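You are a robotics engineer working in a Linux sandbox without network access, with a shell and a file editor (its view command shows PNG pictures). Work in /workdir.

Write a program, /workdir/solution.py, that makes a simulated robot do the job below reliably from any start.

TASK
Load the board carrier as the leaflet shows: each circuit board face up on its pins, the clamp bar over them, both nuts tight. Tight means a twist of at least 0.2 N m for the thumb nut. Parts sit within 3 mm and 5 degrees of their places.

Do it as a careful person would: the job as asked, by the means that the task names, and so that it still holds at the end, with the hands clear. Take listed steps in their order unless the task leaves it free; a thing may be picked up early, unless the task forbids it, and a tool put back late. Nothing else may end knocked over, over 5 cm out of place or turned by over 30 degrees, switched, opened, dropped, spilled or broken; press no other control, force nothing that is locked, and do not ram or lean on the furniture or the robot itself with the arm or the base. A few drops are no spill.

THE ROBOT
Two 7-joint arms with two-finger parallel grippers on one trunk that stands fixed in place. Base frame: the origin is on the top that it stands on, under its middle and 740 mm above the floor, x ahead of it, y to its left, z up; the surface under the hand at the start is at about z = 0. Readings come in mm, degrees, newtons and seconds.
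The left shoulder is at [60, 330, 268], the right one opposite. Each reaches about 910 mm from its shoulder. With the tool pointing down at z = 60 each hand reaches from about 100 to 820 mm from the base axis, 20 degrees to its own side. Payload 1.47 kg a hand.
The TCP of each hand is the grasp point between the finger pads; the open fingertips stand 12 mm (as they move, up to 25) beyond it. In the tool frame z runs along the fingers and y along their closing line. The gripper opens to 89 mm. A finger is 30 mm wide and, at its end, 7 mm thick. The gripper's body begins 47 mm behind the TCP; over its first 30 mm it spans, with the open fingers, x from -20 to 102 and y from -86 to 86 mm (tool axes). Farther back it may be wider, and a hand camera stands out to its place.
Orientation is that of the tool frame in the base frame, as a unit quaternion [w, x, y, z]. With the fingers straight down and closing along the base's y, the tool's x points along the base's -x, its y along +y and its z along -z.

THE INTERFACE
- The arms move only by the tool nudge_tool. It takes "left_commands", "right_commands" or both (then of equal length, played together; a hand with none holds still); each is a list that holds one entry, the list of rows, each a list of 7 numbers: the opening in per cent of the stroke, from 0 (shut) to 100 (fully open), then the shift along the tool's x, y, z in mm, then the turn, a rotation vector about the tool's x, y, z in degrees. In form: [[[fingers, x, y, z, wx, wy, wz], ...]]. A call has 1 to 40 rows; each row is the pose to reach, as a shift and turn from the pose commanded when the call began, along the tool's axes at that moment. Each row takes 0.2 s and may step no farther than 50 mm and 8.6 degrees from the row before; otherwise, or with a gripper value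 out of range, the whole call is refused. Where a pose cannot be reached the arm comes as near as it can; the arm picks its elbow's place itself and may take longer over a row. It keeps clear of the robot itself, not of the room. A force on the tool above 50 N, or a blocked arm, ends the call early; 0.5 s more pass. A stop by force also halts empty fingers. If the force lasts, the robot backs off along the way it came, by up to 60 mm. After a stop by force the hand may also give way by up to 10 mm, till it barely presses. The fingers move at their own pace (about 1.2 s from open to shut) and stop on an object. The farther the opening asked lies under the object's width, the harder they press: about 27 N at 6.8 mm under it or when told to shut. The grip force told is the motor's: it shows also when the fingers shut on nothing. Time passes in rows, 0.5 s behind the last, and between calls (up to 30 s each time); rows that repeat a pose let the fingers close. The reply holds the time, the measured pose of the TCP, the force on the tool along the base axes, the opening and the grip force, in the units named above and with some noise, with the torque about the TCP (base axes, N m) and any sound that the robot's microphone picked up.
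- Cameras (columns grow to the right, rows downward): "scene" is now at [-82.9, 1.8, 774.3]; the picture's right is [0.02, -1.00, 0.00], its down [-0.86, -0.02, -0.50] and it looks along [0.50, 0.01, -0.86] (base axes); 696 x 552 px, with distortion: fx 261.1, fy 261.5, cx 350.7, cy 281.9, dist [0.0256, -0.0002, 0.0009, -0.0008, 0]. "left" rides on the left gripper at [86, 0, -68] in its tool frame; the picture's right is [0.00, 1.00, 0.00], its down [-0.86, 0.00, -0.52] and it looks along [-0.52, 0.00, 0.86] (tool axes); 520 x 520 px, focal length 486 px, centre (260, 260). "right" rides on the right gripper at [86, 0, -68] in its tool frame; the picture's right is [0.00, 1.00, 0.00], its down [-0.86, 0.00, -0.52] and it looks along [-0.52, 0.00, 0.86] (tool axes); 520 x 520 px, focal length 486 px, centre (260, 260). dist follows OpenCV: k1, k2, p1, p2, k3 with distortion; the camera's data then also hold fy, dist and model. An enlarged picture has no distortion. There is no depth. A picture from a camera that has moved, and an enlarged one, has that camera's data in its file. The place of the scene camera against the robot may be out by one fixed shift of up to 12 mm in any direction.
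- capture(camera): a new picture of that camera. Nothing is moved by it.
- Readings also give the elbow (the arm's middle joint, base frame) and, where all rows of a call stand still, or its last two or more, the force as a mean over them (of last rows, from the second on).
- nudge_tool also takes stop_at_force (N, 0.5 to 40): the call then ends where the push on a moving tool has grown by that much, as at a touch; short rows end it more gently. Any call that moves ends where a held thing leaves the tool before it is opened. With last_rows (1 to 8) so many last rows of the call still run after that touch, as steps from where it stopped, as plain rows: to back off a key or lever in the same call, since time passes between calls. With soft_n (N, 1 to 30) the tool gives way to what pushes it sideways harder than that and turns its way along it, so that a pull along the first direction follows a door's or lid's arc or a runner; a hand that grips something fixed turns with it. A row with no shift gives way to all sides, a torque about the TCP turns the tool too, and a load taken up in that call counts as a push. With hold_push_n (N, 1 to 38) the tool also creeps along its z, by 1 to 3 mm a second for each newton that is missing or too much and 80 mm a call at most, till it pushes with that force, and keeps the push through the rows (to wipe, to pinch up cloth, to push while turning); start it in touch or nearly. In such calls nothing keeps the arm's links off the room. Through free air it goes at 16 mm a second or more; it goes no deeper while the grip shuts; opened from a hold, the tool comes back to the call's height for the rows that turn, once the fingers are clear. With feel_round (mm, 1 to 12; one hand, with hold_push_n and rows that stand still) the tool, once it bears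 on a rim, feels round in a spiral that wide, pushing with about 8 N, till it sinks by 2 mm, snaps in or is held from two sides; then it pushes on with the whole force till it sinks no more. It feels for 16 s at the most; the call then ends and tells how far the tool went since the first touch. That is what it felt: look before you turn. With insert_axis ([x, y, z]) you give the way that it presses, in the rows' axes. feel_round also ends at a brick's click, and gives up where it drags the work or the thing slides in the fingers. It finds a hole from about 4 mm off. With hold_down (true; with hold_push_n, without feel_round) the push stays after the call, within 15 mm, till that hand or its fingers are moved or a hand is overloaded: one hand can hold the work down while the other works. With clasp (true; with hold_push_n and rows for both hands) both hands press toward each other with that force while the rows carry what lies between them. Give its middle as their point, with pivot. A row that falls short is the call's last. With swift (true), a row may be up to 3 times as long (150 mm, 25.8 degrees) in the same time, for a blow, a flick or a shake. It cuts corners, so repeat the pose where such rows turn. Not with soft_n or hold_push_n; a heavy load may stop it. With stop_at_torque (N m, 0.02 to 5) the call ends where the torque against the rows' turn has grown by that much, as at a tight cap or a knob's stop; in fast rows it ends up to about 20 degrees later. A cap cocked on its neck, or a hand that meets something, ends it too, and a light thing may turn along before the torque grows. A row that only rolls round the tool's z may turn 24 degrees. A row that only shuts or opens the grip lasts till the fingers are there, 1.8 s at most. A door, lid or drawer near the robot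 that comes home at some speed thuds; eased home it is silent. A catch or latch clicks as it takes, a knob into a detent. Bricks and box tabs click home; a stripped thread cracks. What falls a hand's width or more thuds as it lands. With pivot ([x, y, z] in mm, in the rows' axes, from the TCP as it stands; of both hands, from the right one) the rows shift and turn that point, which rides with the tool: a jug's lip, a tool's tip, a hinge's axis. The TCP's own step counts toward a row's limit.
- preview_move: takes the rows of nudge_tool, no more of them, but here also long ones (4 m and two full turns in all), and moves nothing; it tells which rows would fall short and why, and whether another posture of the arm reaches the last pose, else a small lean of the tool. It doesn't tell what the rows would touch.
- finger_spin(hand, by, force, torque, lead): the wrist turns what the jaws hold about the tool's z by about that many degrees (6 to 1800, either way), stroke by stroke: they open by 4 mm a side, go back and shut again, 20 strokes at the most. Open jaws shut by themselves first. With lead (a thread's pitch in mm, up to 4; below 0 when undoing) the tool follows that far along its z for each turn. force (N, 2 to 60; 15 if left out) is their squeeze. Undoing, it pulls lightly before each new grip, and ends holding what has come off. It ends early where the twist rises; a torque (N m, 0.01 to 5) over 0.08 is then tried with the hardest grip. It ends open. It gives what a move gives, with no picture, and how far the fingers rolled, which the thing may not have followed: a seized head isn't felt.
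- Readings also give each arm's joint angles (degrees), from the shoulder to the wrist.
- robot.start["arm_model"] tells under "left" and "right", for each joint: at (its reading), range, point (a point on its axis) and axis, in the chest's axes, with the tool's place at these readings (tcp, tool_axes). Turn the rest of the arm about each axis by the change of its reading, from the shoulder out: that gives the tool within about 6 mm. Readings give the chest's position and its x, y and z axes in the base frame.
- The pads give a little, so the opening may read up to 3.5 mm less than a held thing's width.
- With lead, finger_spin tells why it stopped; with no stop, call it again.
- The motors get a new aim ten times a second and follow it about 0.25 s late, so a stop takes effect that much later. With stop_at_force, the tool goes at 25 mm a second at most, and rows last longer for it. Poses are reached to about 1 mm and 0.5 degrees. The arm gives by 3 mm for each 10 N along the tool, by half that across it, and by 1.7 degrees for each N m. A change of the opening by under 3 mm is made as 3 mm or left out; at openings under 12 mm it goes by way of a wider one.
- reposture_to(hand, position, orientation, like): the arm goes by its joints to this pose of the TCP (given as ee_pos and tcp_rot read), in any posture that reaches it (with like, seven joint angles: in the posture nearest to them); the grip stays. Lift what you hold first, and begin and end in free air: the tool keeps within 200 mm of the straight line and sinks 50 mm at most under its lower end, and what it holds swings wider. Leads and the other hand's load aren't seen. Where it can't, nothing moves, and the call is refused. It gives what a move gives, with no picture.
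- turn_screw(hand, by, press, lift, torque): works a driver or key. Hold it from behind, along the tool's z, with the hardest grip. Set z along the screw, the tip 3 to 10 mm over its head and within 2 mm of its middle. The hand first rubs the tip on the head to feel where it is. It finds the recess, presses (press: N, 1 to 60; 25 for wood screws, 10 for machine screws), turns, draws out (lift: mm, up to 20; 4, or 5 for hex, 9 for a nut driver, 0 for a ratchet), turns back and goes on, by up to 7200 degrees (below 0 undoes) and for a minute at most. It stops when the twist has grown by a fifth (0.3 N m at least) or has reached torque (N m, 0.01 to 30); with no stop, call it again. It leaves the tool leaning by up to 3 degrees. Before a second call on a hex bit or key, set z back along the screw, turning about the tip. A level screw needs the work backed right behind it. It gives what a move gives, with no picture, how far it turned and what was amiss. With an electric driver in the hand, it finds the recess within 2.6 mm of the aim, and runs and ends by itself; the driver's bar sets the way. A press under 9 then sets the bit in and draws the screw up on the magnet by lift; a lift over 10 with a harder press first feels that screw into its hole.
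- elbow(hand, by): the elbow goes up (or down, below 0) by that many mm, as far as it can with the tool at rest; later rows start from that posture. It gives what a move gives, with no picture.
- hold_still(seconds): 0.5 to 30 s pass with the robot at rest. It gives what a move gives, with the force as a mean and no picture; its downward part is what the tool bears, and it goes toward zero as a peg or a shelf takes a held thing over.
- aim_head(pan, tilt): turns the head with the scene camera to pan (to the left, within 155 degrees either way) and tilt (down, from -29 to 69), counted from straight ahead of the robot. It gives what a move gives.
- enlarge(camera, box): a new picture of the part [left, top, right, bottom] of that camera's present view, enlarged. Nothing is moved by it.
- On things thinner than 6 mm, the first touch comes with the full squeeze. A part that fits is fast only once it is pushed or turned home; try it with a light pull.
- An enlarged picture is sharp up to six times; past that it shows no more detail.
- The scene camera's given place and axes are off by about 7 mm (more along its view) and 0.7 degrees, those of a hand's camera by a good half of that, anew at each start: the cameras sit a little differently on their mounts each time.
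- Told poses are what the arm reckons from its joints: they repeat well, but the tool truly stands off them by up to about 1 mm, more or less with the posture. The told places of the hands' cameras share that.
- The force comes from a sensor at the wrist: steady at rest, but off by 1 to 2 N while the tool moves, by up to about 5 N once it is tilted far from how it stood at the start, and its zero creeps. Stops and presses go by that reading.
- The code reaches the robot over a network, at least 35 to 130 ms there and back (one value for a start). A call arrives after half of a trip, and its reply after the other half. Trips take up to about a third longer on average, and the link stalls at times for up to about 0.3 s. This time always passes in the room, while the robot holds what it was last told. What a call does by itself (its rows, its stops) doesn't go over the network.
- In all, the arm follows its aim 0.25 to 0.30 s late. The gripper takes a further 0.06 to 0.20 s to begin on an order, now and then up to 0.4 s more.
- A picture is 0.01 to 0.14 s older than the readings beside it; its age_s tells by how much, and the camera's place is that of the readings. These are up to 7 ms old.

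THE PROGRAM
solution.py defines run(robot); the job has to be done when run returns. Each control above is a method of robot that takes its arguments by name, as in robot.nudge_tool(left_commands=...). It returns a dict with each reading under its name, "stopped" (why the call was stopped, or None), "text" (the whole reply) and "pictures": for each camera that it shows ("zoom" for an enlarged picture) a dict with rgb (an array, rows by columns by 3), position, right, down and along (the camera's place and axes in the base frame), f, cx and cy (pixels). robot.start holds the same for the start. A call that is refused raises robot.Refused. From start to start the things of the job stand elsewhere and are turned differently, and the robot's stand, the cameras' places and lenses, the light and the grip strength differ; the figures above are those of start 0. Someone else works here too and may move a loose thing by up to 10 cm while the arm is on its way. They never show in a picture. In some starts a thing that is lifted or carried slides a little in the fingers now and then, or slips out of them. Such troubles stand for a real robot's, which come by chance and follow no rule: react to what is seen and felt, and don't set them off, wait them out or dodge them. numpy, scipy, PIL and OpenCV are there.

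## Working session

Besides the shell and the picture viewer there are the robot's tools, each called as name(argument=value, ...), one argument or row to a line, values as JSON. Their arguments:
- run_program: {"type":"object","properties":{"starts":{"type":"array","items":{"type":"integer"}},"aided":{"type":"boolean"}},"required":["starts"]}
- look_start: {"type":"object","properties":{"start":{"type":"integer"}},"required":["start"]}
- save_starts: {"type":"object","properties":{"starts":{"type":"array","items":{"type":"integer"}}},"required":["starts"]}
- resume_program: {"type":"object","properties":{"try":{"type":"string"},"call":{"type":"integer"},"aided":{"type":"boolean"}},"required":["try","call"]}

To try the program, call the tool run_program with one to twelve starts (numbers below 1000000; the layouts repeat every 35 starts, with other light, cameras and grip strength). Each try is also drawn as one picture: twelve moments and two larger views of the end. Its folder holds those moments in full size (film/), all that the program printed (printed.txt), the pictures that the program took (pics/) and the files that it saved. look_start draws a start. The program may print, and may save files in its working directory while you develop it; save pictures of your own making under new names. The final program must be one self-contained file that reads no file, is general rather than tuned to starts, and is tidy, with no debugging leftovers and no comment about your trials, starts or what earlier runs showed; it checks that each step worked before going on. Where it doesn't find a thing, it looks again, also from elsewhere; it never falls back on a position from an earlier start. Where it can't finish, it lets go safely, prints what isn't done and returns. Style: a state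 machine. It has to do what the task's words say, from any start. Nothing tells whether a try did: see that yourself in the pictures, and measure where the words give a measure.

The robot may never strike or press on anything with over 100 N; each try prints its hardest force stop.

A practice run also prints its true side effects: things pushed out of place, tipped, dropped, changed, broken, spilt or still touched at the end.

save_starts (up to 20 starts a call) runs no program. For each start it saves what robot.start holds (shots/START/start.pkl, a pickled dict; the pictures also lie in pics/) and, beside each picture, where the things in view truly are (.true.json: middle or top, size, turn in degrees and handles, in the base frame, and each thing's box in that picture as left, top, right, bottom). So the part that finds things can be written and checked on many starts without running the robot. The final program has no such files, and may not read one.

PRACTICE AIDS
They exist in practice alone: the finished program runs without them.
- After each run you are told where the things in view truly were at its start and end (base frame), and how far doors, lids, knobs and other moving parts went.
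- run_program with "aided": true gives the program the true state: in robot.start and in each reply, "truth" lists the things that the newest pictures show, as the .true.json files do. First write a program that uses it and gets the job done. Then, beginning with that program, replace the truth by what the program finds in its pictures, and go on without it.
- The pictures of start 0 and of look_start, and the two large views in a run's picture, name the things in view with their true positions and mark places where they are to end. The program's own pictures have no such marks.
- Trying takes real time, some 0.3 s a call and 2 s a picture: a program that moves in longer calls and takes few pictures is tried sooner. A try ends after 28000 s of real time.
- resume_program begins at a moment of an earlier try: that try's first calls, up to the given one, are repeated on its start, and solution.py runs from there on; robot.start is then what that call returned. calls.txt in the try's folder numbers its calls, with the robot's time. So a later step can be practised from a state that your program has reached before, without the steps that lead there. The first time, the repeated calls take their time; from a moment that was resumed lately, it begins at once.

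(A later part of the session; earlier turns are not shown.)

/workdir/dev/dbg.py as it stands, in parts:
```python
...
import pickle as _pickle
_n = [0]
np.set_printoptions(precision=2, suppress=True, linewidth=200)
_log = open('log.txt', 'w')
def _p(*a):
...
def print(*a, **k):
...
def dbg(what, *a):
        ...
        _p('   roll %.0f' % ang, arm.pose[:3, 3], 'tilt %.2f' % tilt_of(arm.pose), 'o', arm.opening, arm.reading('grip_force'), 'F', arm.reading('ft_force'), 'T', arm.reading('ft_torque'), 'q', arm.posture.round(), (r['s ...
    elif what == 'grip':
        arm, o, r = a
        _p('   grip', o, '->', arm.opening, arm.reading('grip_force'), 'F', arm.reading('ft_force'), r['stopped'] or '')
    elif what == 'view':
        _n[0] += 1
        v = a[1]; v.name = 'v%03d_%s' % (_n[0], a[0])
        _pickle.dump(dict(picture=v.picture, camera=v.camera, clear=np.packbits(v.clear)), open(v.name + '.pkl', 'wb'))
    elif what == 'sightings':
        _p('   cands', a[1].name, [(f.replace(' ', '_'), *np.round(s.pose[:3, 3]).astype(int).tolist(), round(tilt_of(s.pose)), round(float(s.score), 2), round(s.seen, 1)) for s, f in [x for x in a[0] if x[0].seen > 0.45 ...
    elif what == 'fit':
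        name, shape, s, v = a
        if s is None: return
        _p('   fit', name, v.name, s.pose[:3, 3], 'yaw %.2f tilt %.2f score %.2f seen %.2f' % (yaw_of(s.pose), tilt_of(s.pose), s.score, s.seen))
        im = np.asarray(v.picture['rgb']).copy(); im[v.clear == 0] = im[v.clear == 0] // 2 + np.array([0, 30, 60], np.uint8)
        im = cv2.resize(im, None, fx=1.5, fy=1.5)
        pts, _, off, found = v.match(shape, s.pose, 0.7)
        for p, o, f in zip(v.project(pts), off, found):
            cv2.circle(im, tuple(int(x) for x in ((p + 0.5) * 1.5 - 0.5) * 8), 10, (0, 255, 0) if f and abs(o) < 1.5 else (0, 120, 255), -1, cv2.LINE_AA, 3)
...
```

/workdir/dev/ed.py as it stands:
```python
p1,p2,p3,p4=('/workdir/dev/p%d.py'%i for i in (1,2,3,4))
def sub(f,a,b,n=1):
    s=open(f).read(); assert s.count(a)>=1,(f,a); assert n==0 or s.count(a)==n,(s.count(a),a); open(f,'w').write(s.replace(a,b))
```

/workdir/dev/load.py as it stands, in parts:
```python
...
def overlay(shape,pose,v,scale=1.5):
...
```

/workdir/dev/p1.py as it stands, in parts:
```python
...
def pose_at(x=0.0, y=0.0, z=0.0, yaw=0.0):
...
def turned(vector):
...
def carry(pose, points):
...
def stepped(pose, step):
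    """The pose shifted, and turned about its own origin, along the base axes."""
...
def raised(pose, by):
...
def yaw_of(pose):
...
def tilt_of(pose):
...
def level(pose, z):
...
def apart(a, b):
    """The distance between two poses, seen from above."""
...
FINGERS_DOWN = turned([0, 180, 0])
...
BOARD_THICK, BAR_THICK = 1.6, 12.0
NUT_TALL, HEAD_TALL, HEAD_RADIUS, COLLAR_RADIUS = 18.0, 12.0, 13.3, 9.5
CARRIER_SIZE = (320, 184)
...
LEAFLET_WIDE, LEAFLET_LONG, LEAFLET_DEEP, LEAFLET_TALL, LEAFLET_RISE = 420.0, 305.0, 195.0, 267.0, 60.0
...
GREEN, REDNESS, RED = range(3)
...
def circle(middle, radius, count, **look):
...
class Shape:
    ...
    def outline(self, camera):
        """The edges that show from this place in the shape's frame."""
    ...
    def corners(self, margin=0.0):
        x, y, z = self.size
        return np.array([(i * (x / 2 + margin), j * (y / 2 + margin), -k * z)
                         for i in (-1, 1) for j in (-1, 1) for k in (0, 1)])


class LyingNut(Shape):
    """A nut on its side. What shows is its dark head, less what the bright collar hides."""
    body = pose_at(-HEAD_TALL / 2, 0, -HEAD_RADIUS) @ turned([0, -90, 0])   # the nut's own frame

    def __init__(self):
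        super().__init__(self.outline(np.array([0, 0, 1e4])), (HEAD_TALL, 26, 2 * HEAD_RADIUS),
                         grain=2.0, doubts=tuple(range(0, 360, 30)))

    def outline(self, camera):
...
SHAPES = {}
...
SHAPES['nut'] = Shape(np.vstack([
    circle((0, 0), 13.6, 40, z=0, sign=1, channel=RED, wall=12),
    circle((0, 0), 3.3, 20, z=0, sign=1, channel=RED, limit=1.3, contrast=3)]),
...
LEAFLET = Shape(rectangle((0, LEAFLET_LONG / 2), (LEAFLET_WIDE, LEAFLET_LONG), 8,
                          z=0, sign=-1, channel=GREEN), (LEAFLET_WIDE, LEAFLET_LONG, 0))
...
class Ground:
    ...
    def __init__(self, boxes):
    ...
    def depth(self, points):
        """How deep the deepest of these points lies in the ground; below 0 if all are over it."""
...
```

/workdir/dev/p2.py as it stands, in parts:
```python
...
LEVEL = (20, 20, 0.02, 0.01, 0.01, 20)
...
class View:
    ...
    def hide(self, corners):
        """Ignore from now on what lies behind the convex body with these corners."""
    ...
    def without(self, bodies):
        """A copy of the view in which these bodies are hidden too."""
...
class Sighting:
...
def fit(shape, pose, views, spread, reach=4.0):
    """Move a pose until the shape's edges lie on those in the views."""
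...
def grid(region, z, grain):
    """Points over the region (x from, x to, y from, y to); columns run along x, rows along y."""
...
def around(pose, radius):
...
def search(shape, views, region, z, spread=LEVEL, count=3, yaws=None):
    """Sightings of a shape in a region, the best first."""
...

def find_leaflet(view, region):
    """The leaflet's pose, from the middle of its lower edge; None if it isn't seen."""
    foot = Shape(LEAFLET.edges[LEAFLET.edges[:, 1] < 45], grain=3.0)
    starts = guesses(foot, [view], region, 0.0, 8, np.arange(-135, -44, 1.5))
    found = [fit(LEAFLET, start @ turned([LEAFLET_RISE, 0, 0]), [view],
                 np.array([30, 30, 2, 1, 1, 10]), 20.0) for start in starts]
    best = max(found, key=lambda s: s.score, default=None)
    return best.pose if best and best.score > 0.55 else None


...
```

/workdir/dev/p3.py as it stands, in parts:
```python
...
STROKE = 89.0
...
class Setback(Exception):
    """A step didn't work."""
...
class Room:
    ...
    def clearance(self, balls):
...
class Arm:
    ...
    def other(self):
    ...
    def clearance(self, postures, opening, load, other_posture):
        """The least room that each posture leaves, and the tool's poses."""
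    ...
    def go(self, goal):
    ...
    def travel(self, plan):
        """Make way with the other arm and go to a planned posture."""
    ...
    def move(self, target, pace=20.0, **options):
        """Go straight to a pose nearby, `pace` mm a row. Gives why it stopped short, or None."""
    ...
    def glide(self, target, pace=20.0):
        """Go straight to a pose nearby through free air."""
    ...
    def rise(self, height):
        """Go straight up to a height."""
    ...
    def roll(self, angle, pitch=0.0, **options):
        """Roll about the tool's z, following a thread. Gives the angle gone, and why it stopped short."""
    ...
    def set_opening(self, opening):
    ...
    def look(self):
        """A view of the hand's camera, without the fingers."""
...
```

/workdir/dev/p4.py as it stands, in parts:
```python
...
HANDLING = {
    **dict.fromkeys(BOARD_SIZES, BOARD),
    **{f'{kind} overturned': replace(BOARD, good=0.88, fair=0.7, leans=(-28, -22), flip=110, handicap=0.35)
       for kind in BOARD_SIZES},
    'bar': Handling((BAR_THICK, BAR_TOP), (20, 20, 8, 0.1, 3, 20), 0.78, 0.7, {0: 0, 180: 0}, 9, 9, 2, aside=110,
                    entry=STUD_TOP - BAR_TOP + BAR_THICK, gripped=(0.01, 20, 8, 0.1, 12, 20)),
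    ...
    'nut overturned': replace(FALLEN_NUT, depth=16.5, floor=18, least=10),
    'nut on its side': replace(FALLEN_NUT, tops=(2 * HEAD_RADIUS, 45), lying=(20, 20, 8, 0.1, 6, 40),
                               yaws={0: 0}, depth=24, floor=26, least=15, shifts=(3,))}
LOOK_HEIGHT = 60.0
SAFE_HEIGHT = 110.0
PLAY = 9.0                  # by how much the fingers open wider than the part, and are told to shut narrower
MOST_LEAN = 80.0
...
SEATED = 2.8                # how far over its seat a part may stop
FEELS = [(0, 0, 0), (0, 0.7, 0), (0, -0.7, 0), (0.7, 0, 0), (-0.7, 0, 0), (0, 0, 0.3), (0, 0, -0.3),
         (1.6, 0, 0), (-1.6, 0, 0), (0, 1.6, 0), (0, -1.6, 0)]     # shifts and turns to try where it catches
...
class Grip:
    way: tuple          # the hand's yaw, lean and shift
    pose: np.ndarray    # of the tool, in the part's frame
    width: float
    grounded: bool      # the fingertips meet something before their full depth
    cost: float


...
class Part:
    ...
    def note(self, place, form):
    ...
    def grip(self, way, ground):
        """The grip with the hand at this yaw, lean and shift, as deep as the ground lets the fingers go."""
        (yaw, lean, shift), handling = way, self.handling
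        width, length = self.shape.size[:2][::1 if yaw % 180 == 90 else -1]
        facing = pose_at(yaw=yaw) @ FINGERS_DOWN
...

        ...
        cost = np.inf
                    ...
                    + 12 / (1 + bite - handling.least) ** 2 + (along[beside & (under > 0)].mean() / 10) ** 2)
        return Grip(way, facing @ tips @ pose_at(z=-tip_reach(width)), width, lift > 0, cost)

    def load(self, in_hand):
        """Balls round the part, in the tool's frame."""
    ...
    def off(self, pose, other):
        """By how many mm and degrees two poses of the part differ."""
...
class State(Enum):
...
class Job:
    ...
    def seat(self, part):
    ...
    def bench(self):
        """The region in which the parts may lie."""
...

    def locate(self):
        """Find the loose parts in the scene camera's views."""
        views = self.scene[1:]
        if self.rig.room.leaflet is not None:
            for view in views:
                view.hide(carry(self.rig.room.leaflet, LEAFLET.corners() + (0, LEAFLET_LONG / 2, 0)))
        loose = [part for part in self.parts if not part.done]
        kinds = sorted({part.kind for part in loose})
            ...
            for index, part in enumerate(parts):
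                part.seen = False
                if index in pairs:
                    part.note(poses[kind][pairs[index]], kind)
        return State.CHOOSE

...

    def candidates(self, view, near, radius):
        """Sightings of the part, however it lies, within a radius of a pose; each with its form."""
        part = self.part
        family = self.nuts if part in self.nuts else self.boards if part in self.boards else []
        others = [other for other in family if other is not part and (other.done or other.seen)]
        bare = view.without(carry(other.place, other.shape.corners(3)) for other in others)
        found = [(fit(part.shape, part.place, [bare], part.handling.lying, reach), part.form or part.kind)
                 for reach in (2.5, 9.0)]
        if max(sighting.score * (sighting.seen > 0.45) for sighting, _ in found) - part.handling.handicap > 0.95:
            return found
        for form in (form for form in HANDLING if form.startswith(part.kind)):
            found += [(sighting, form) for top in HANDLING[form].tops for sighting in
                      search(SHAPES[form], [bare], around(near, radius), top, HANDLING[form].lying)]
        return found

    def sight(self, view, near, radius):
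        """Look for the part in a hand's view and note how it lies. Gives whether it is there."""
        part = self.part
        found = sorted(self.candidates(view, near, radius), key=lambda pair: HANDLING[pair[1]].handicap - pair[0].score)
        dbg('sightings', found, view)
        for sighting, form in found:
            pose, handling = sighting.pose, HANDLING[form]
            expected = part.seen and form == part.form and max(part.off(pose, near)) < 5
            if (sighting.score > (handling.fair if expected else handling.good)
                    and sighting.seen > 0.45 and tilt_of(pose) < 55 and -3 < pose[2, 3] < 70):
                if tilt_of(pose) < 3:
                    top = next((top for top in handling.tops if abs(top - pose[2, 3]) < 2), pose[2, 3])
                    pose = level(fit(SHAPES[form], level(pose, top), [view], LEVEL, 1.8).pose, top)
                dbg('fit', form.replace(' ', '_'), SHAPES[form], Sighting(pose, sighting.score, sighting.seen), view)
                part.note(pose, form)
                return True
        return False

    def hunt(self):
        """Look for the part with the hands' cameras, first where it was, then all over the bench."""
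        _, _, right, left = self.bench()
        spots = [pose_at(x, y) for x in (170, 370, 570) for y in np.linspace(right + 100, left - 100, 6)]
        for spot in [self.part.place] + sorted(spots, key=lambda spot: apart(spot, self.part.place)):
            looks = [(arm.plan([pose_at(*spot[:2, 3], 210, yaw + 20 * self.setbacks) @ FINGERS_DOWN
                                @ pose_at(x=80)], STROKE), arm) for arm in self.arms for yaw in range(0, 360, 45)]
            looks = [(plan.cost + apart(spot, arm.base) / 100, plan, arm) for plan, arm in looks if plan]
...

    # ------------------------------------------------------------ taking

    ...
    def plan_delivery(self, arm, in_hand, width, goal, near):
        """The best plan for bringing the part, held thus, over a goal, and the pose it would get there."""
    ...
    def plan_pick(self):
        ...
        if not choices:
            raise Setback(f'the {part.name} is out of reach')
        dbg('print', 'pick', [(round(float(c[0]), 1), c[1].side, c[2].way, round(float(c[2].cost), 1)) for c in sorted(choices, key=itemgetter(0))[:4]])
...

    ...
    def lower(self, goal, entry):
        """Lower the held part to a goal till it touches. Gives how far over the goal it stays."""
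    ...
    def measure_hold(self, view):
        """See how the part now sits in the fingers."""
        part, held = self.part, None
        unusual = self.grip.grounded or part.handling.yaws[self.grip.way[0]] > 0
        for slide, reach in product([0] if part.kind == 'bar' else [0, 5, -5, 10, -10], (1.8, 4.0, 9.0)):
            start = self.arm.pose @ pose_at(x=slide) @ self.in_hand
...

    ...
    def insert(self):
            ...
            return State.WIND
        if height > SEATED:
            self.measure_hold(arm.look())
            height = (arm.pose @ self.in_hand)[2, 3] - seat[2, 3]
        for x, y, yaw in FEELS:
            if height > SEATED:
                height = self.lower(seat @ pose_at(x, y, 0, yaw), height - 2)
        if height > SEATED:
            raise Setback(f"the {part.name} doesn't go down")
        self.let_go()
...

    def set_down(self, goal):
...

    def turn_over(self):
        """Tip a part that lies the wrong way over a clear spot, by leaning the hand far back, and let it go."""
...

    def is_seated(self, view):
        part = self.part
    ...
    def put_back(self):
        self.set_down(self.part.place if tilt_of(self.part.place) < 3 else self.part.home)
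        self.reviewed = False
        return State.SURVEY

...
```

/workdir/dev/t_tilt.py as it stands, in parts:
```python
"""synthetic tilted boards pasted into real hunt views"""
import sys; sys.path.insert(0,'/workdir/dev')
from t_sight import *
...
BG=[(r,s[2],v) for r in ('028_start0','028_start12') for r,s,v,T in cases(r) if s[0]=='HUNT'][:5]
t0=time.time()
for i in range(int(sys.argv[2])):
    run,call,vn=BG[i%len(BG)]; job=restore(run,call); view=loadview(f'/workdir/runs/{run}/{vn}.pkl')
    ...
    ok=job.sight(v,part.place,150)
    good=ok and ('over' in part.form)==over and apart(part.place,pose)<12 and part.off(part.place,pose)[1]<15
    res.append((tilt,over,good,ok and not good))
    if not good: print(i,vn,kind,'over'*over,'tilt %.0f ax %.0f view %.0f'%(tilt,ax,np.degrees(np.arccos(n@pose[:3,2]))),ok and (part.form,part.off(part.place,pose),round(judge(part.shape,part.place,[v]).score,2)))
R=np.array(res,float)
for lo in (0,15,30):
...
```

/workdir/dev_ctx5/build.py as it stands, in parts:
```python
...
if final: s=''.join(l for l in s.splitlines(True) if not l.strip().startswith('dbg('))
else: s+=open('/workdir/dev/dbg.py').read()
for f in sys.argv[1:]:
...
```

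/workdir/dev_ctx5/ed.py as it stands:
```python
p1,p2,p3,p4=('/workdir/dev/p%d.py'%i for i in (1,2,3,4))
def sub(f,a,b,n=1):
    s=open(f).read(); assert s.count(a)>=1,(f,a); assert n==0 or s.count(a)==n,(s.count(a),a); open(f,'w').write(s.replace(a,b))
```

View /workdir/m0.png

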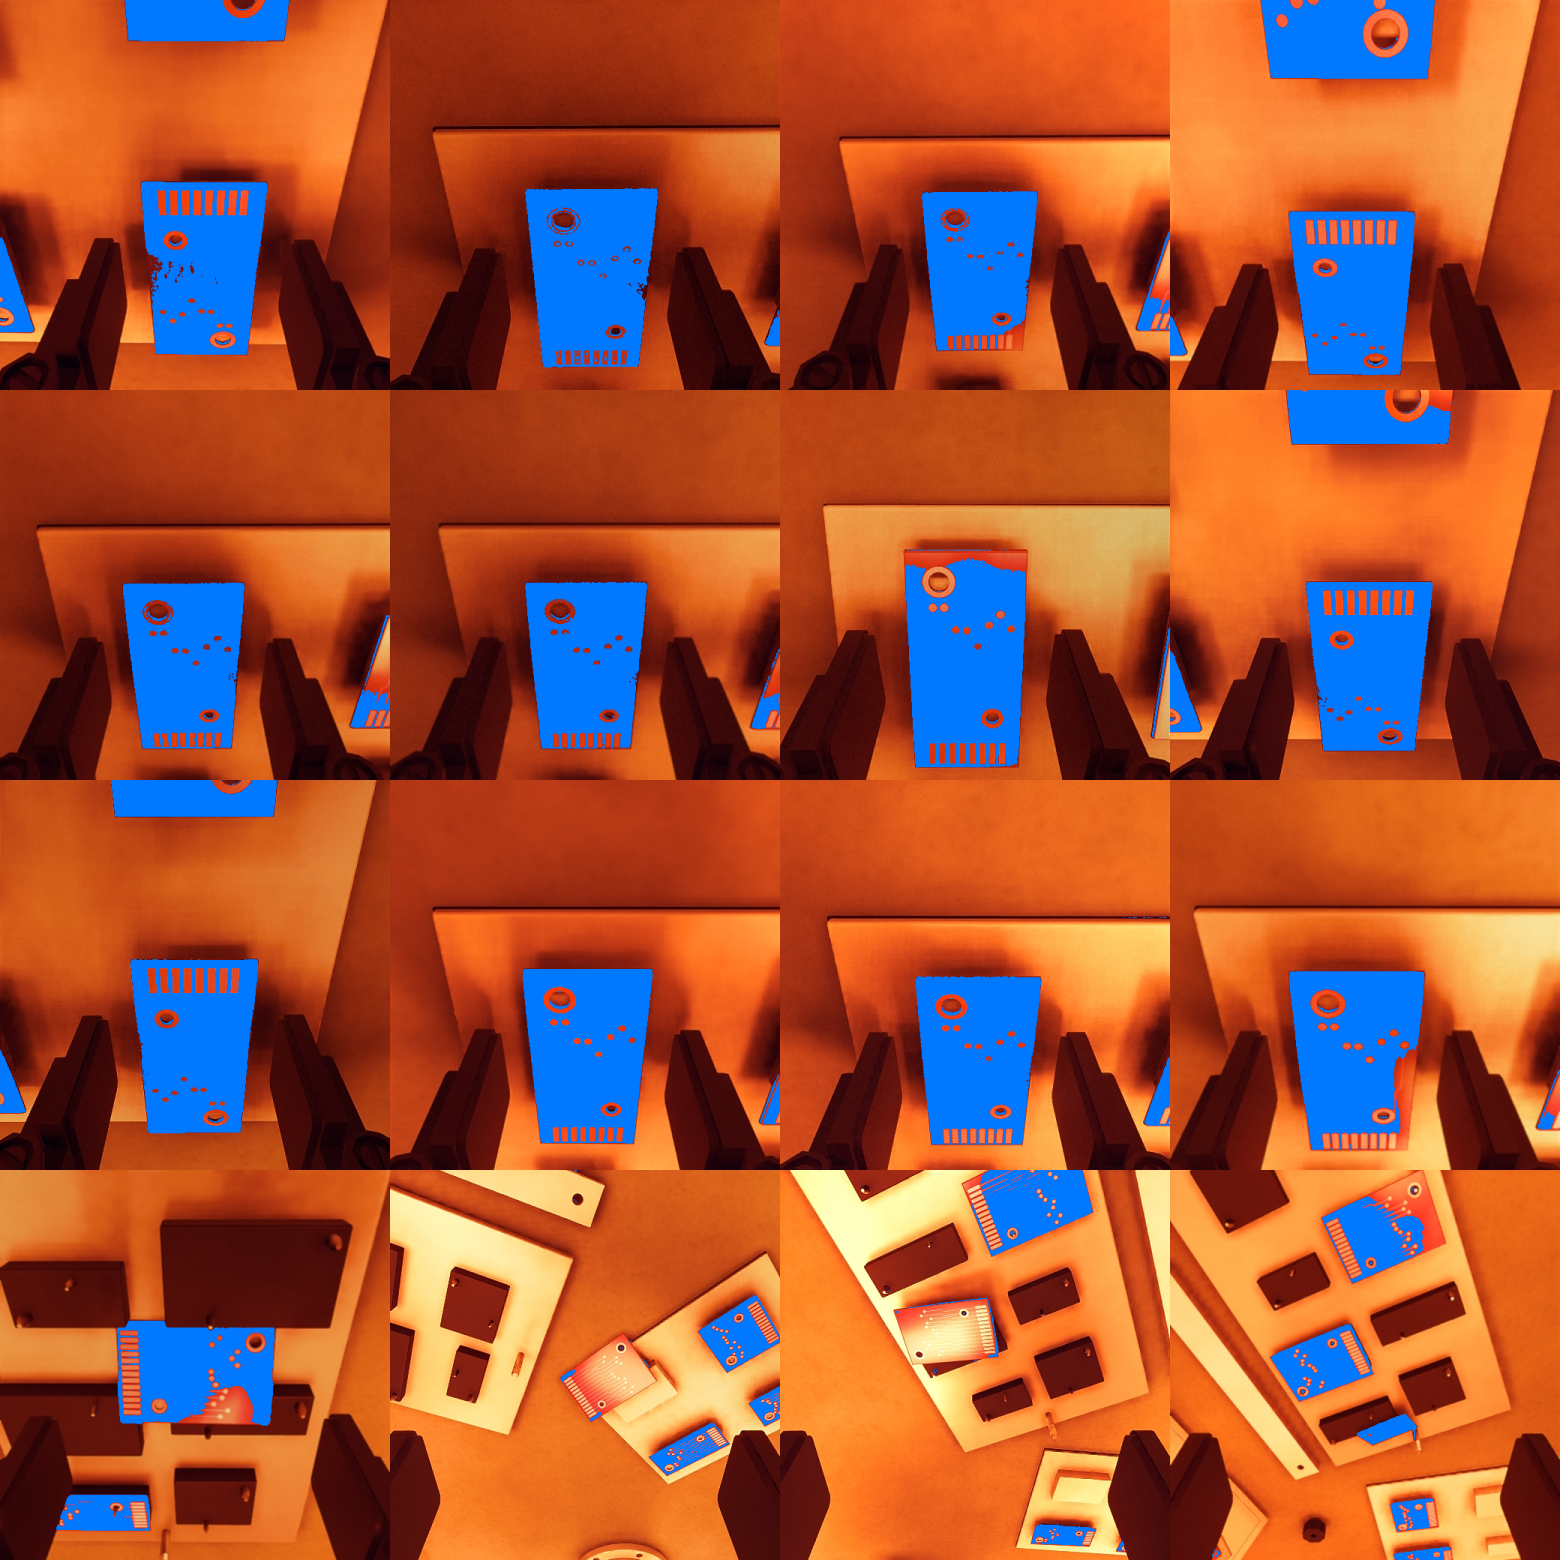

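```bash
cd /workdir; cat > /tmp/e4.py <<'EOF'
import sys,re; sys.path.insert(0,'/workdir/dev')
from ed import *
sub(p2,'''def find_leaflet(view, region):''','''def red_patches(shape, view):
    """The poses, at any tilt, in which a board would cover one of the red patches of a hand's view."""
    red = np.uint8(view.channels[GREEN] < 0.3 * view.channels[RED] - 20) & view.clear
    patches, _ = cv2.findContours(cv2.morphologyEx(red, cv2.MORPH_CLOSE, np.ones((5, 5))),
                                  cv2.RETR_EXTERNAL, cv2.CHAIN_APPROX_SIMPLE)
    for patch in sorted(patches, key=cv2.contourArea)[-3:]:
        hull = cv2.convexHull(patch)
        if cv2.contourArea(patch) > 400 and len(hull) > 3:
            rays = (cv2.approxPolyN(np.float32(hull), 4).reshape(4, 2) - view.centre) / view.focal
            for first in range(4):
                _, turns, shifts, _ = cv2.solvePnPGeneric(shape.corners()[[0, 2, 6, 4]], np.roll(rays, first, axis=0),
                                                          np.eye(3), None, flags=cv2.SOLVEPNP_IPPE)
                for vector, shift in zip(turns, shifts):
                    pose = view.camera @ stepped(np.eye(4), np.r_[shift[:, 0], np.degrees(vector[:, 0])])
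                    if pose[2, 2] > 0.3 and -30 < pose[2, 3] < 80:
                        yield pose


def find_leaflet(view, region):''')
sub(p1,'''        return np.array([(i * (x / 2 + margin), j * (y / 2 + margin), -k * z)
                         for i in (-1, 1) for j in (-1, 1) for k in (0, 1)])
''','''        return np.array([(i * (x / 2 + margin), j * (y / 2 + margin), -k * z)
                         for i in (-1, 1) for j in (-1, 1) for k in (0, 1)])

    def underside(self):
        x, y, z = self.size
        return np.array(list(product(np.linspace(-x / 2, x / 2, x // 5), np.linspace(-y / 2, y / 2, y // 5), [-z])))
''')
sub(p1,"super().__init__(self.outline(np.array([0, 0, 1e4])), (HEAD_TALL, 26, 2 * HEAD_RADIUS),","super().__init__(self.outline(np.array([0, 0, 1e4])), (12, 26, 2 * HEAD_RADIUS),")
s=open(p4).read()
a=s.index("    def candidates(self"); b=s.index("    def hunt(self):")
s=s[:a]+'''    def candidates(self, view, near, radius):
        """Sightings of the part, however it lies, within a radius of a pose; each with its form."""
        part = self.part
        family = self.nuts if part in self.nuts else self.boards if part in self.boards else []
        view = view.without(self.leaflet_body() + [carry(other.place, other.shape.corners(3)) for other in family
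                                                   if other is not part and (other.done or other.seen)])
        found = [(fit(part.shape, part.place, [view], part.handling.lying, reach), part.form or part.kind)
                 for reach in (2.5, 9.0)]
        if max(sighting.score * (sighting.seen > 0.7) for sighting, _ in found) - part.handling.handicap > 0.95:
            return found
        for form in (form for form in HANDLING if form.startswith(part.kind)):
            shape, spread = SHAPES[form], HANDLING[form].lying
            found += [(sighting, form) for top in HANDLING[form].tops
                      for sighting in search(shape, [view], around(near, radius), top, spread)]
            if part in self.boards:
                found += [(fit(shape, pose, [view], spread), form) for pose in red_patches(shape, view)]
        return found

    def sight(self, view, near, radius):
        """Look for the part in a hand's view and note how it lies. Gives whether it is there."""
        part, ground, believed = self.part, self.ground(), []
        for sighting, form in self.candidates(view, near, radius):
            pose, handling = sighting.pose, HANDLING[form]
            underside = carry(pose, SHAPES[form].underside())
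            astray = max(-ground.depth(underside), -underside[:, 2].min(), 0)   # afloat, or sunk in the bench
            merit = sighting.score - 0.012 * max(astray - 2, 0) - 0.2 * (1 - sighting.seen) * (part is not self.bar)
            expected = part.seen and form == part.form and max(part.off(pose, near)) < 5
            if merit > (handling.fair if expected else handling.good) and sighting.seen > 0.45:
                believed.append((merit - handling.handicap, pose, form))
            dbg('candidate', form, sighting, merit)
        dbg('sightings', view)
        if not believed:
            return False
        merit, pose, form = max(believed, key=itemgetter(0))
        if tilt_of(pose) < 3:
            top = next((top for top in HANDLING[form].tops if abs(top - pose[2, 3]) < 2), pose[2, 3])
            pose = level(fit(SHAPES[form], level(pose, top), [view], LEVEL, 1.8).pose, top)
        dbg('fit', form.replace(' ', '_'), SHAPES[form], Sighting(pose, merit, 1), view)
        part.note(pose, form)
        return True

'''+s[b:]
open(p4,'w').write(s)
sub(p4,'''        views = self.scene[1:]
        if self.rig.room.leaflet is not None:
            for view in views:
                view.hide(carry(self.rig.room.leaflet, LEAFLET.corners() + (0, LEAFLET_LONG / 2, 0)))
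''','''        views = [view.without(self.leaflet_body()) for view in self.scene[1:]]
''')
sub(p4,'''    def locate(self):''','''    def leaflet_body(self):
        """The leaflet's corners, in a list that is empty if it wasn't found. Its pictures look like parts."""
        leaflet = self.rig.room.leaflet
        return [] if leaflet is None else [carry(leaflet, LEAFLET.corners() + (0, LEAFLET_LONG / 2, 0))]

    def locate(self):''')
f='/workdir/dev/dbg.py'
s=open(f).read()
a=s.index("    elif what == 'sightings':"); b=s.index("    elif what == 'fit':")
s=s[:a]+'''    elif what == 'candidate':
        _cands.append(a)
    elif what == 'sightings':
        _p('   cands', a[0].name, [(f.replace(' ', '_'), *np.round(s.pose[:3, 3]).astype(int).tolist(), round(tilt_of(s.pose)), round(float(s.score), 2), round(float(m), 2)) for f, s, m in sorted((x for x in _cands if x[1].seen > 0.45), key=lambda x: HANDLING[x[0]].handicap - x[2])[:4]]); _cands.clear()
'''+s[b:]
s=s.replace("_n = [0]\n","_n, _cands = [0], []\n")
open(f,'w').write(s)
sub('/workdir/dev/t_tilt.py',"and part.off(part.place,pose)[1]<15","and min(part.off(part.place@pose_at(yaw=y),pose)[1] for y in ((0,90) if over and kind=='square' else (0,)))<15")
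EOF
python /tmp/e4.py; timeout 550 python dev/t_tilt.py 1 70 2>&1 | cut -c1-170 | sed 's/np.float64//g' | tail -40
```

```text
7 v019_right square  tilt 31 ax 180 view 62 ('square overturned', ((204.22824223457948), (46.385482392110085)), (0.91))
35 v019_left square over tilt 41 ax 90 view 64 ('square overturned', ((141.57005062280717), (42.322575591173106)), (0.91))
49 v046_right small over tilt 26 ax 270 view 25 ('small overturned', ((114.53842658763588), (47.74561495221695)), (0.91))
58 v045_right narrow  tilt 36 ax 180 view 65 False
65 v019_left square  tilt 34 ax 180 view 69 ('square overturned', ((90.21393261497963), (91.10083632218003)), (0.91))
66 v030_right small over tilt 17 ax 180 view 29 ('small overturned', ((186.78940093913886), (17.155158464627952)), (0.97))
68 v045_right large over tilt 22 ax 270 view 26 False
tilt 0 over 0 n 19 good 19.0 wrong 0.0
tilt 0 over 1 n 6 good 6.0 wrong 0.0
tilt 15 over 0 n 13 good 13.0 wrong 0.0
tilt 15 over 1 n 9 good 6.0 wrong 2.0
tilt 30 over 0 n 15 good 12.0 wrong 2.0
tilt 30 over 1 n 8 good 7.0 wrong 1.0
2.4s each
```

```bash
cd /workdir; cat > /tmp/e5.py <<'EOF'
import sys,re; sys.path.insert(0,'/workdir/dev')
from ed import *
f='/workdir/dev/t_tilt.py'
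sub(f,"    if not good: print(","    if not good: ims.append(overlay(part.shape,part.place,v,1.0))\n    if not good: print(")
sub(f,"t0=time.time()\nfor i","t0=time.time(); ims=[]\nfor i")
sub(f,"R=np.array(res,float)","ims=(ims+[np.zeros((520,520,3),np.uint8)]*6)[:6]; cv2.imwrite('/workdir/m0.png',np.vstack([np.hstack(ims[:3]),np.hstack(ims[3:])]))\nR=np.array(res,float)")
EOF
python /tmp/e5.py; timeout 550 python dev/t_tilt.py 1 70 2>&1 | cut -c1-170 | sed 's/np.float64//g' | tail -1
```

```text
2.4s each
```

View /workdir/m0.png

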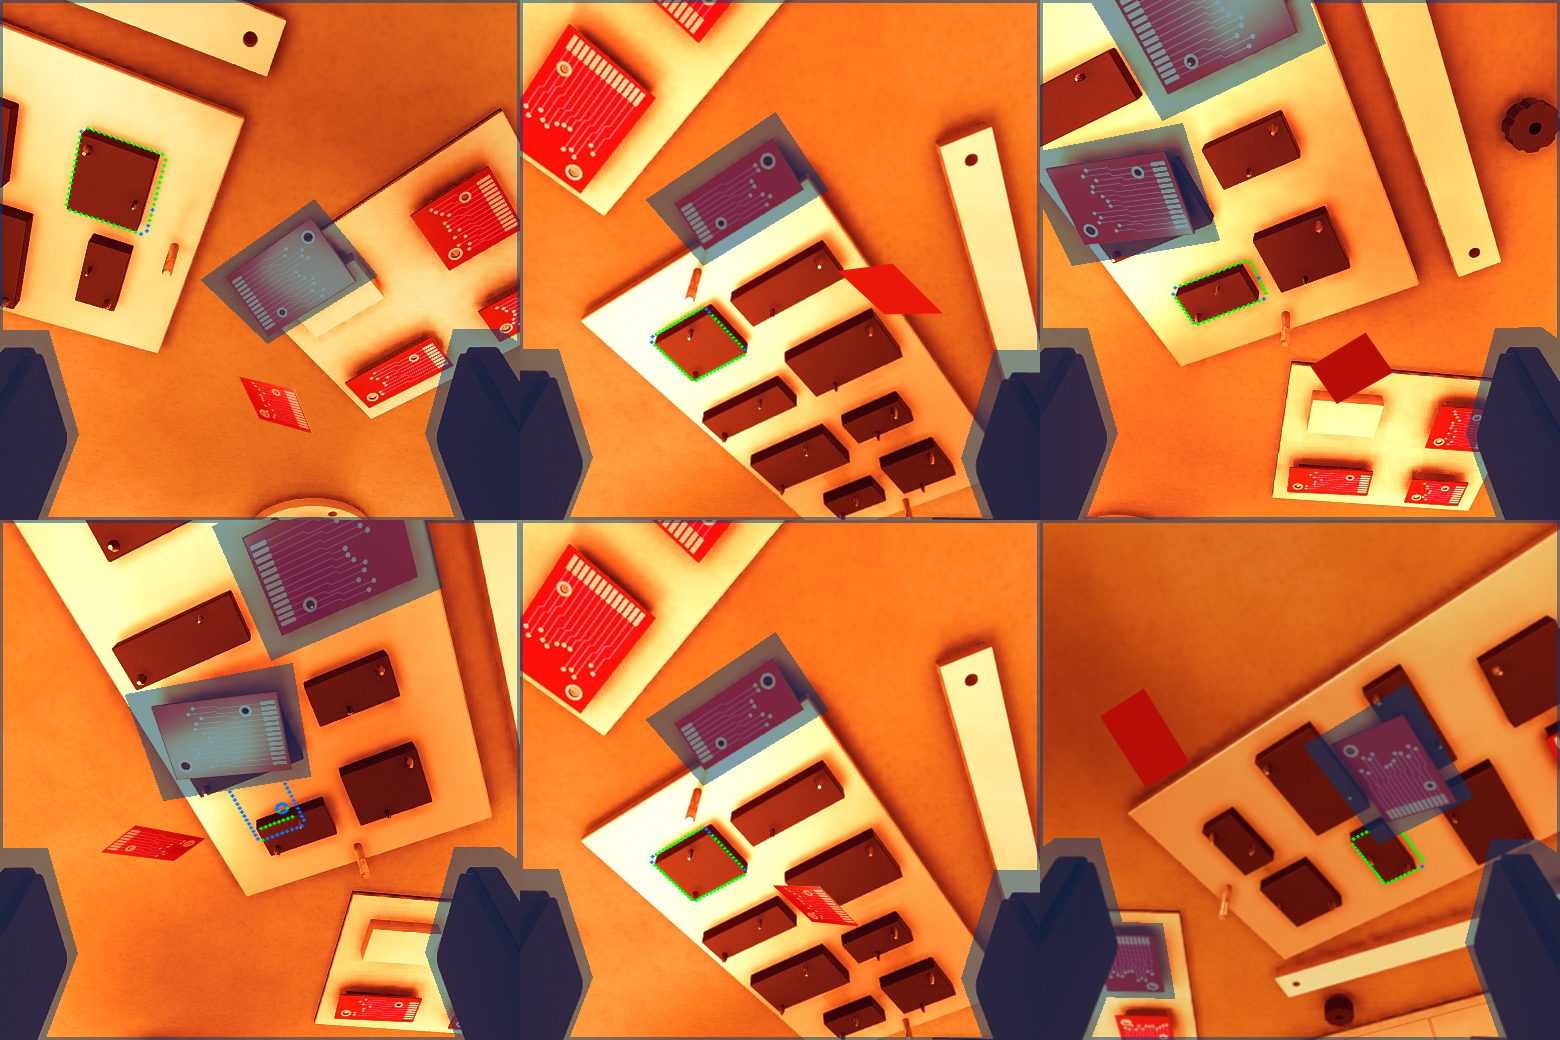

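```bash
cd /workdir; cat > /tmp/e6.py <<'EOF'
import sys,re; sys.path.insert(0,'/workdir/dev')
from ed import *
sub(p1,"= 18.0, 12.0, 13.3, 9.5","= 18.0, 12.0, 13.6, 9.5")
sub(p1,"circle((0, 0), 13.6, ","circle((0, 0), HEAD_RADIUS, ",2)
sub(p4,'''            found += [(sighting, form) for top in HANDLING[form].tops
                      for sighting in search(shape, [view], around(near, radius), top, spread)]
            if part in self.boards:
                found += [(fit(shape, pose, [view], spread), form) for pose in red_patches(shape, view)]
''','''            if part in self.boards:
                found += [(fit(shape, pose, [view], spread), form) for pose in red_patches(shape, view)]
            if part not in self.boards or form == part.kind:    # by its outline, a board's back looks like a pad
                found += [(sighting, form) for top in HANDLING[form].tops
                          for sighting in search(shape, [view], around(near, radius), top, spread)]
''')
sub(p4,"lying=(20, 20, 8, 0.1, 6, 40)","lying=(20, 20, 8, 0.1, 0.1, 40)")
sub(p4,"tops=(2 * HEAD_RADIUS, 45)","tops=(2 * HEAD_RADIUS, 42, 60)")
s=open(p4).read()
a=s.index("    def hunt(self):"); b=s.index("    # ------------------------------------------------------------ taking")
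s=s[:a]+'''    def hunt(self):
        """Look for the part with the hands' cameras: where it was from three sides, then all over the bench."""
        _, _, right, left = self.bench()
        spots = [pose_at(x, y) for x in (170, 370, 570) for y in np.linspace(right + 100, left - 100, 6)]
        spots = 3 * [self.part.place] + sorted(spots, key=lambda spot: apart(spot, self.part.place))
        for count, spot in enumerate(spots):
            looks = []
            for arm, aside in product(self.arms, (0, 40, -40, 80, -80, 130, -130, 180)):
                heading = 120 * count + 50 * self.setbacks + aside
                plan = arm.plan([pose_at(*spot[:2, 3], 210, heading) @ FINGERS_DOWN @ pose_at(x=80)], STROKE)
                looks += [(plan.cost + apart(spot, arm.base) / 150 + abs(aside) / 20, plan, arm)] if plan else []
            if not looks:
                continue
            _, plan, self.arm = min(looks, key=itemgetter(0))
            self.arm.set_opening(STROKE)
            self.arm.travel(plan)
            if self.sight(self.arm.look(), spot, 150):
                self.misses = []
                return State.APPROACH
        raise Setback(f"the {self.part.name} isn't seen anywhere")

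    def doubt(self, why):
        """Stop believing in the part's place."""
        self.part.seen = False
        self.misses.append((self.part.kind, self.part.place))
        return Setback(f'the {self.part.name} {why}')

'''+s[b:]
open(p4,'w').write(s)
sub(p4,"raise Setback(f'the {part.name} is out of reach')","raise self.doubt('seems out of reach')")
sub(p4,'''            part.seen = False
            self.misses.append((part.kind, expected))
            raise Setback(f"the {part.name} isn't where it was")
''','''            raise self.doubt("isn't where it was")
''')
sub(p4,'''    grounded: bool      # the fingertips meet something before their full depth
''','''    endwise: bool       # a board is held by its ends
    grounded: bool      # the fingertips meet something before their full depth
''')
sub(p4,"width, lift > 0, cost)","width, handling.yaws[yaw] > 0, lift > 0, cost)")
sub(p4,'''        unusual = self.grip.grounded or part.handling.yaws[self.grip.way[0]] > 0
''','''        unusual = self.grip.grounded or self.grip.endwise
''')
sub(p4,'''        if height > SEATED:
            self.measure_hold(arm.look())
            height = (arm.pose @ self.in_hand)[2, 3] - seat[2, 3]
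        for x, y, yaw in FEELS:
            if height > SEATED:
                height = self.lower(seat @ pose_at(x, y, 0, yaw), height - 2)
        if height > SEATED:
''','''        # Held by its ends, a board stops with a finger on its pad, and slides down its pins by itself.
        enough = part.handling.entry + 2 if self.grip.endwise else SEATED
        if height > enough:
            self.measure_hold(arm.look())
            height = (arm.pose @ self.in_hand)[2, 3] - seat[2, 3]
        for x, y, yaw in FEELS:
            if height > enough:
                height = self.lower(seat @ pose_at(x, y, 0, yaw), height - 2)
        if height > enough:
''')
s=open(p4).read()
a=s.index("    def turn_over(self):"); b=s.index("    def is_seated(self")
s=s[:a]+'''    def clear_spots(self):
        """The places on the bench where there is room for the part, the nearest first."""
        ground, radius, (_, _, right, left) = self.ground(), max(self.part.shape.size) / 2 + 25, self.bench()
        spots = [pose_at(x, y) for x in range(200, 640, 40) for y in np.arange(right + 120, left - 80, 40)]
        return sorted((spot for spot in spots if ground.depth(grid(around(spot, radius), 2.0, 8).reshape(-1, 3))
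                       < 0 < self.rig.room.clearance(np.r_[spot[:3, 3], radius + 30][None])),
                      key=lambda spot: apart(spot, self.arm.aim))

    def turn_over(self):
        """Tip a part that lies the wrong way over a clear spot, by leaning the hand far back, and let it go."""
        arm, part, choices = self.arm, self.part, []
        leaning = FINGERS_DOWN @ turned([0, min(MOST_LEAN, part.handling.flip + self.grip.way[1]), 0])
        low = min(carry(leaning @ self.in_hand, part.shape.corners())[:, 2].min(), -20)
        for spot, aside in product(self.clear_spots()[:40], (0, 30, -30)):
            x, y = spot[:2, 3] - arm.base[:2, 3]
            for gap in (-2, 6, 14, 22, 30):
                pose = raised(spot, gap - low) @ pose_at(yaw=np.degrees(np.arctan2(-y, -x)) + aside) @ leaning
                plan = arm.plan([raised(pose, LOOK_HEIGHT), pose], STROKE, arm.load)
                if plan:
                    choices.append((plan.cost + gap + apart(pose, arm.aim) / 150, plan, pose))
                    break
        if not choices:
            raise Setback(f'there is no room to turn the {part.name} over')
        _, plan, pose = min(choices, key=itemgetter(0))
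        dbg('print', 'turn over', len(choices), plan.cost, pose[:3, 3], low)
        arm.travel(plan)
        arm.glide(raised(pose, 16))
        arm.move(pose, 2, stop_at_force=4)
        part.place, part.seen = level(arm.pose @ self.in_hand, HANDLING[part.kind].tops[0]), False
        arm.set_opening(self.grip.width + 2 * PLAY)
        arm.load = arm.load[:0]
        arm.rise(SAFE_HEIGHT)
        return State.HUNT

'''+s[b:]
open(p4,'w').write(s)
sub(p4,'''        self.set_down(self.part.place if tilt_of(self.part.place) < 3 else self.part.home)
        self.reviewed = False
''','''        """Set the part down where it was taken or where it first lay, else on a clear spot."""
        arm, part = self.arm, self.part
        spots = [level(spot, part.shape.size[2]) @ pose_at(yaw=yaw_of(arm.aim @ self.in_hand))
                 for spot in self.clear_spots()]
        goals = [place for place in (part.place, part.home) if tilt_of(place) < 3] + spots
        self.set_down(next((goal for goal in goals if self.plan_delivery(
            arm, self.in_hand, self.grip.width, goal, arm.posture)[0]), part.home))
        self.reviewed = False
''')
EOF
python /tmp/e6.py; (timeout 560 python dev/t_sight.py board 028_start0 028_start3 028_start12 > /tmp/a.txt 2>&1 &); timeout 560 python dev/t_sight.py . 028_start19 2>&1| sed 's/np.float64//g';  timeout 300 python dev/t_sight.py 'nut|bar' 028_start3 2>&1| sed 's/np.float64//g'; cat /tmp/a.txt| sed 's/np.float64//g'
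```

```text
Traceback (most recent call last):
  File "/workdir/dev/t_sight.py", line 20, in <module>
    job=restore(run,state[2]); view=loadview(f'/workdir/runs/{run}/{v}.pkl'); part=job.part
  File "/workdir/dev/off.py", line 18, in restore
    d.pop('state'); job.__dict__.update(d); job.grip=job.grip and Grip(**job.grip)
                                                                  ~~~~^^^^^^^^^^^^
TypeError: Grip.__init__() missing 1 required positional argument: 'endwise'
Traceback (most recent call last):
  File "/workdir/dev/t_sight.py", line 20, in <module>
    job=restore(run,state[2]); view=loadview(f'/workdir/runs/{run}/{v}.pkl'); part=job.part
  File "/workdir/dev/off.py", line 18, in restore
    d.pop('state'); job.__dict__.update(d); job.grip=job.grip and Grip(**job.grip)
                                                                  ~~~~^^^^^^^^^^^^
TypeError: Grip.__init__() missing 1 required positional argument: 'endwise'
Traceback (most recent call last):
  File "/workdir/dev/t_sight.py", line 20, in <module>
    job=restore(run,state[2]); view=loadview(f'/workdir/runs/{run}/{v}.pkl'); part=job.part
  File "/workdir/dev/off.py", line 18, in restore
    d.pop('state'); job.__dict__.update(d); job.grip=job.grip and Grip(**job.grip)
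                                                                  ~~~~^^^^^^^^^^^^
TypeError: Grip.__init__() missing 1 required positional argument: 'endwise'
```

```bash
cd /workdir; sed -i "s/Grip(\*\*job.grip)/Grip(**({'endwise':False}|job.grip))/" dev/off.py dev/resume.py; (timeout 560 python dev/t_sight.py board 028_start0 028_start3 028_start12 > /tmp/a.txt 2>&1 &); timeout 560 python dev/t_sight.py . 028_start19 2>&1| sed 's/np.float64//g';  timeout 300 python dev/t_sight.py 'nut|bar' 028_start3 2>&1| sed 's/np.float64//g'; cat /tmp/a.txt| sed 's/np.float64//g'
```

```text
start19 v019_right HUNT small true [ 259. -158.    8.] -84 167 -> ('small_overturned', array([-0.,  2.,  3.]), 96, 14, (1.0)) 2s
start19 v025_right HUNT small true [ 259. -158.    8.] -84 167 -> ('small_overturned', array([-1.,  0., -0.]), 95, 13, (1.0)) 2s
start19 v036_right APPR square true [ 349. -162.    4.] 98 6 -> ('square', array([0., 0., 1.]), 98, 5, (0.9)) 1s
start19 v037_right APPR square true [ 349. -162.    4.] 98 6 -> ('square', array([-0., -0.,  1.]), 98, 7, (1.0)) 0s
start19 v069_left HUNT small true [305.  75.  22.] -3 180 -> ('small_overturned', array([-0., -2.,  3.]), 177, 0, (1.0)) 2s
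start19 v074_left HUNT small true [305.  75.  22.] -3 180 -> ('small_overturned', array([-1., -1.,  2.]), -3, 0, (1.0)) 2s
start19 v085_left APPR nut true [397. 284.   9.] 15 0 -> ('nut', array([ 1., -0.,  0.]), 0, 0, (0.82)) 1s
start19 v091_left HUNT nut true [405. 348.  13.] -56 90 -> ('nut_on_its_side', array([4., 2., 1.]), -146, 0, (0.97)) 2s
start19 v092_left APPR nut true [405. 348.  13.] -56 90 -> ('nut_on_its_side', array([3., 2., 1.]), -146, 0, (0.8)) 1s
start19 v097_left HUNT nut true [405. 348.  13.] -56 90 -> ('nut_on_its_side', array([ 1.,  2., -4.]), -147, 0, (1.0)) 0s
start19 v129_left APPR bar true [430.  40.   6.] -81 0 -> ('bar', array([0., 1., 0.]), 99, 0, (1.0)) 0s
start3 v066_left HUNT nut true [541. 166.  13.] 118 90 -> ('nut_on_its_side', array([2., 1., 1.]), -154, 0, (0.94)) 2s
start3 v067_left APPR nut true [541. 166.  13.] 118 90 -> ('nut_on_its_side', array([3., 2., 1.]), -152, 0, (0.86)) 1s
start3 v097_right APPR nut true [ 362. -242.    9.] 157 0 -> ('nut', array([ 1., -0.,  0.]), 0, 0, (0.8)) 1s
start3 v103_right HUNT nut true [ 406. -288.    9.] 169 180 -> ('nut_overturned', array([-3.,  1., -4.]), 0, 0, (0.77)) 2s
start3 v104_right APPR nut true [ 406. -288.    9.] 169 180 -> ('nut_overturned', array([ 0., -0.,  0.]), 0, 0, (0.87)) 1s
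start3 v109_right HUNT nut true [ 406. -288.    9.] 169 180 -> ('nut_overturned', array([ 0., -1.,  0.]), 0, 0, (0.93)) 2s
start3 v141_right HUNT bar true [290. -42.  32.] -97 19 -> NONE 1s
start3 v142_right APPR bar true [290. -42.  32.] -97 19 -> ('bar', array([ 2., 18.,  7.]), 83, 0, (0.83)) 0s
start3 v143_left APPR bar true [290. -42.  32.] -97 19 -> ('bar', array([ -1.,  -0., -10.]), 83, 0, (0.89)) 0s
start0 v019_left HUNT narrow true [347. 148.   7.] -81 20 -> ('narrow', array([-1., -1., -1.]), -81, 19, (1.0)) 2s
start0 v020_left APPR narrow true [347. 148.   7.] -81 20 -> ('narrow', array([-0., -0., -0.]), -81, 18, (1.0)) 0s
start0 v030_right HUNT large true [303. -27.  18.] 99 17 -> ('large', array([ 1.,  1., -1.]), 100, 18, (0.98)) 2s
start0 v031_right APPR large true [303. -27.  18.] 99 17 -> ('large', array([1., 1., 1.]), 99, 17, (0.87)) 1s
start0 v032_right APPR large true [303. -27.  18.] 99 17 -> ('large', array([1., 1., 1.]), 99, 18, (0.9)) 1s
start3 v019_left APPR small true [ 273. -349.    5.] 74 0 -> ('small', array([1., 1., 0.]), 74, 0, (1.0)) 1s
start3 v020_left APPR small true [ 273. -349.    5.] 74 0 -> ('small', array([1., 1., 0.]), 74, 0, (1.0)) 0s
start3 v030_left APPR small true [342. 175.   4.] -88 9 -> ('small', array([ 0., -1., -0.]), -88, 9, (1.0)) 1s
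start3 v031_left APPR small true [342. 175.   4.] -88 9 -> ('small', array([ 0., -0.,  0.]), -88, 7, (1.0)) 0s
start3 v042_left APPR narrow true [ 214. -103.   11.] 84 0 -> ('narrow', array([-0.,  0.,  0.]), 84, 0, (0.85)) 0s
start3 v043_left APPR narrow true [ 214. -103.   11.] 84 0 -> ('narrow', array([ 0., -0.,  1.]), 84, 0, (0.9)) 0s
start3 v053_left APPR narrow true [333.  40.  11.] -97 0 -> ('narrow', array([-0., -0.,  1.]), -97, 0, (0.83)) 1s
start3 v054_right APPR narrow true [333.  40.  11.] -97 0 -> ('narrow', array([-1., -1.,  1.]), -97, 0, (0.8)) 1s
start3 v056_left APPR narrow true [333.  40.  11.] -97 0 -> ('narrow', array([-0.,  0.,  0.]), -97, 0, (0.85)) 1s
start12 v019_right HUNT large true [ 348. -193.   11.] -121 24 -> NONE 2s
start12 v045_right HUNT large true [303.   6.  27.] 76 9 -> NONE 2s
start12 v046_right HUNT large true [303.   6.  27.] 76 9 -> ('large', array([0., 0., 2.]), 76, 10, (0.98)) 2s
start12 v047_right APPR large true [303.   6.  27.] 76 9 -> ('large', array([ 0., -0.,  0.]), 76, 9, (1.0)) 0s
start12 v057_left HUNT small true [373. 159.  19.] 94 154 -> NONE 2s
start12 v062_right HUNT small true [373. 159.  19.] 94 154 -> NONE 2s
start12 v073_left HUNT narrow true [410. 316.  14.] -104 33 -> NONE 2s
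start12 v074_left HUNT narrow true [410. 316.  14.] -104 33 -> ('narrow', array([ 1., -0., -1.]), -105, 33, (0.93)) 2s
start12 v075_left APPR narrow true [410. 316.  14.] -104 33 -> ('narrow', array([0., 1., 0.]), -104, 34, (0.99)) 0s
```

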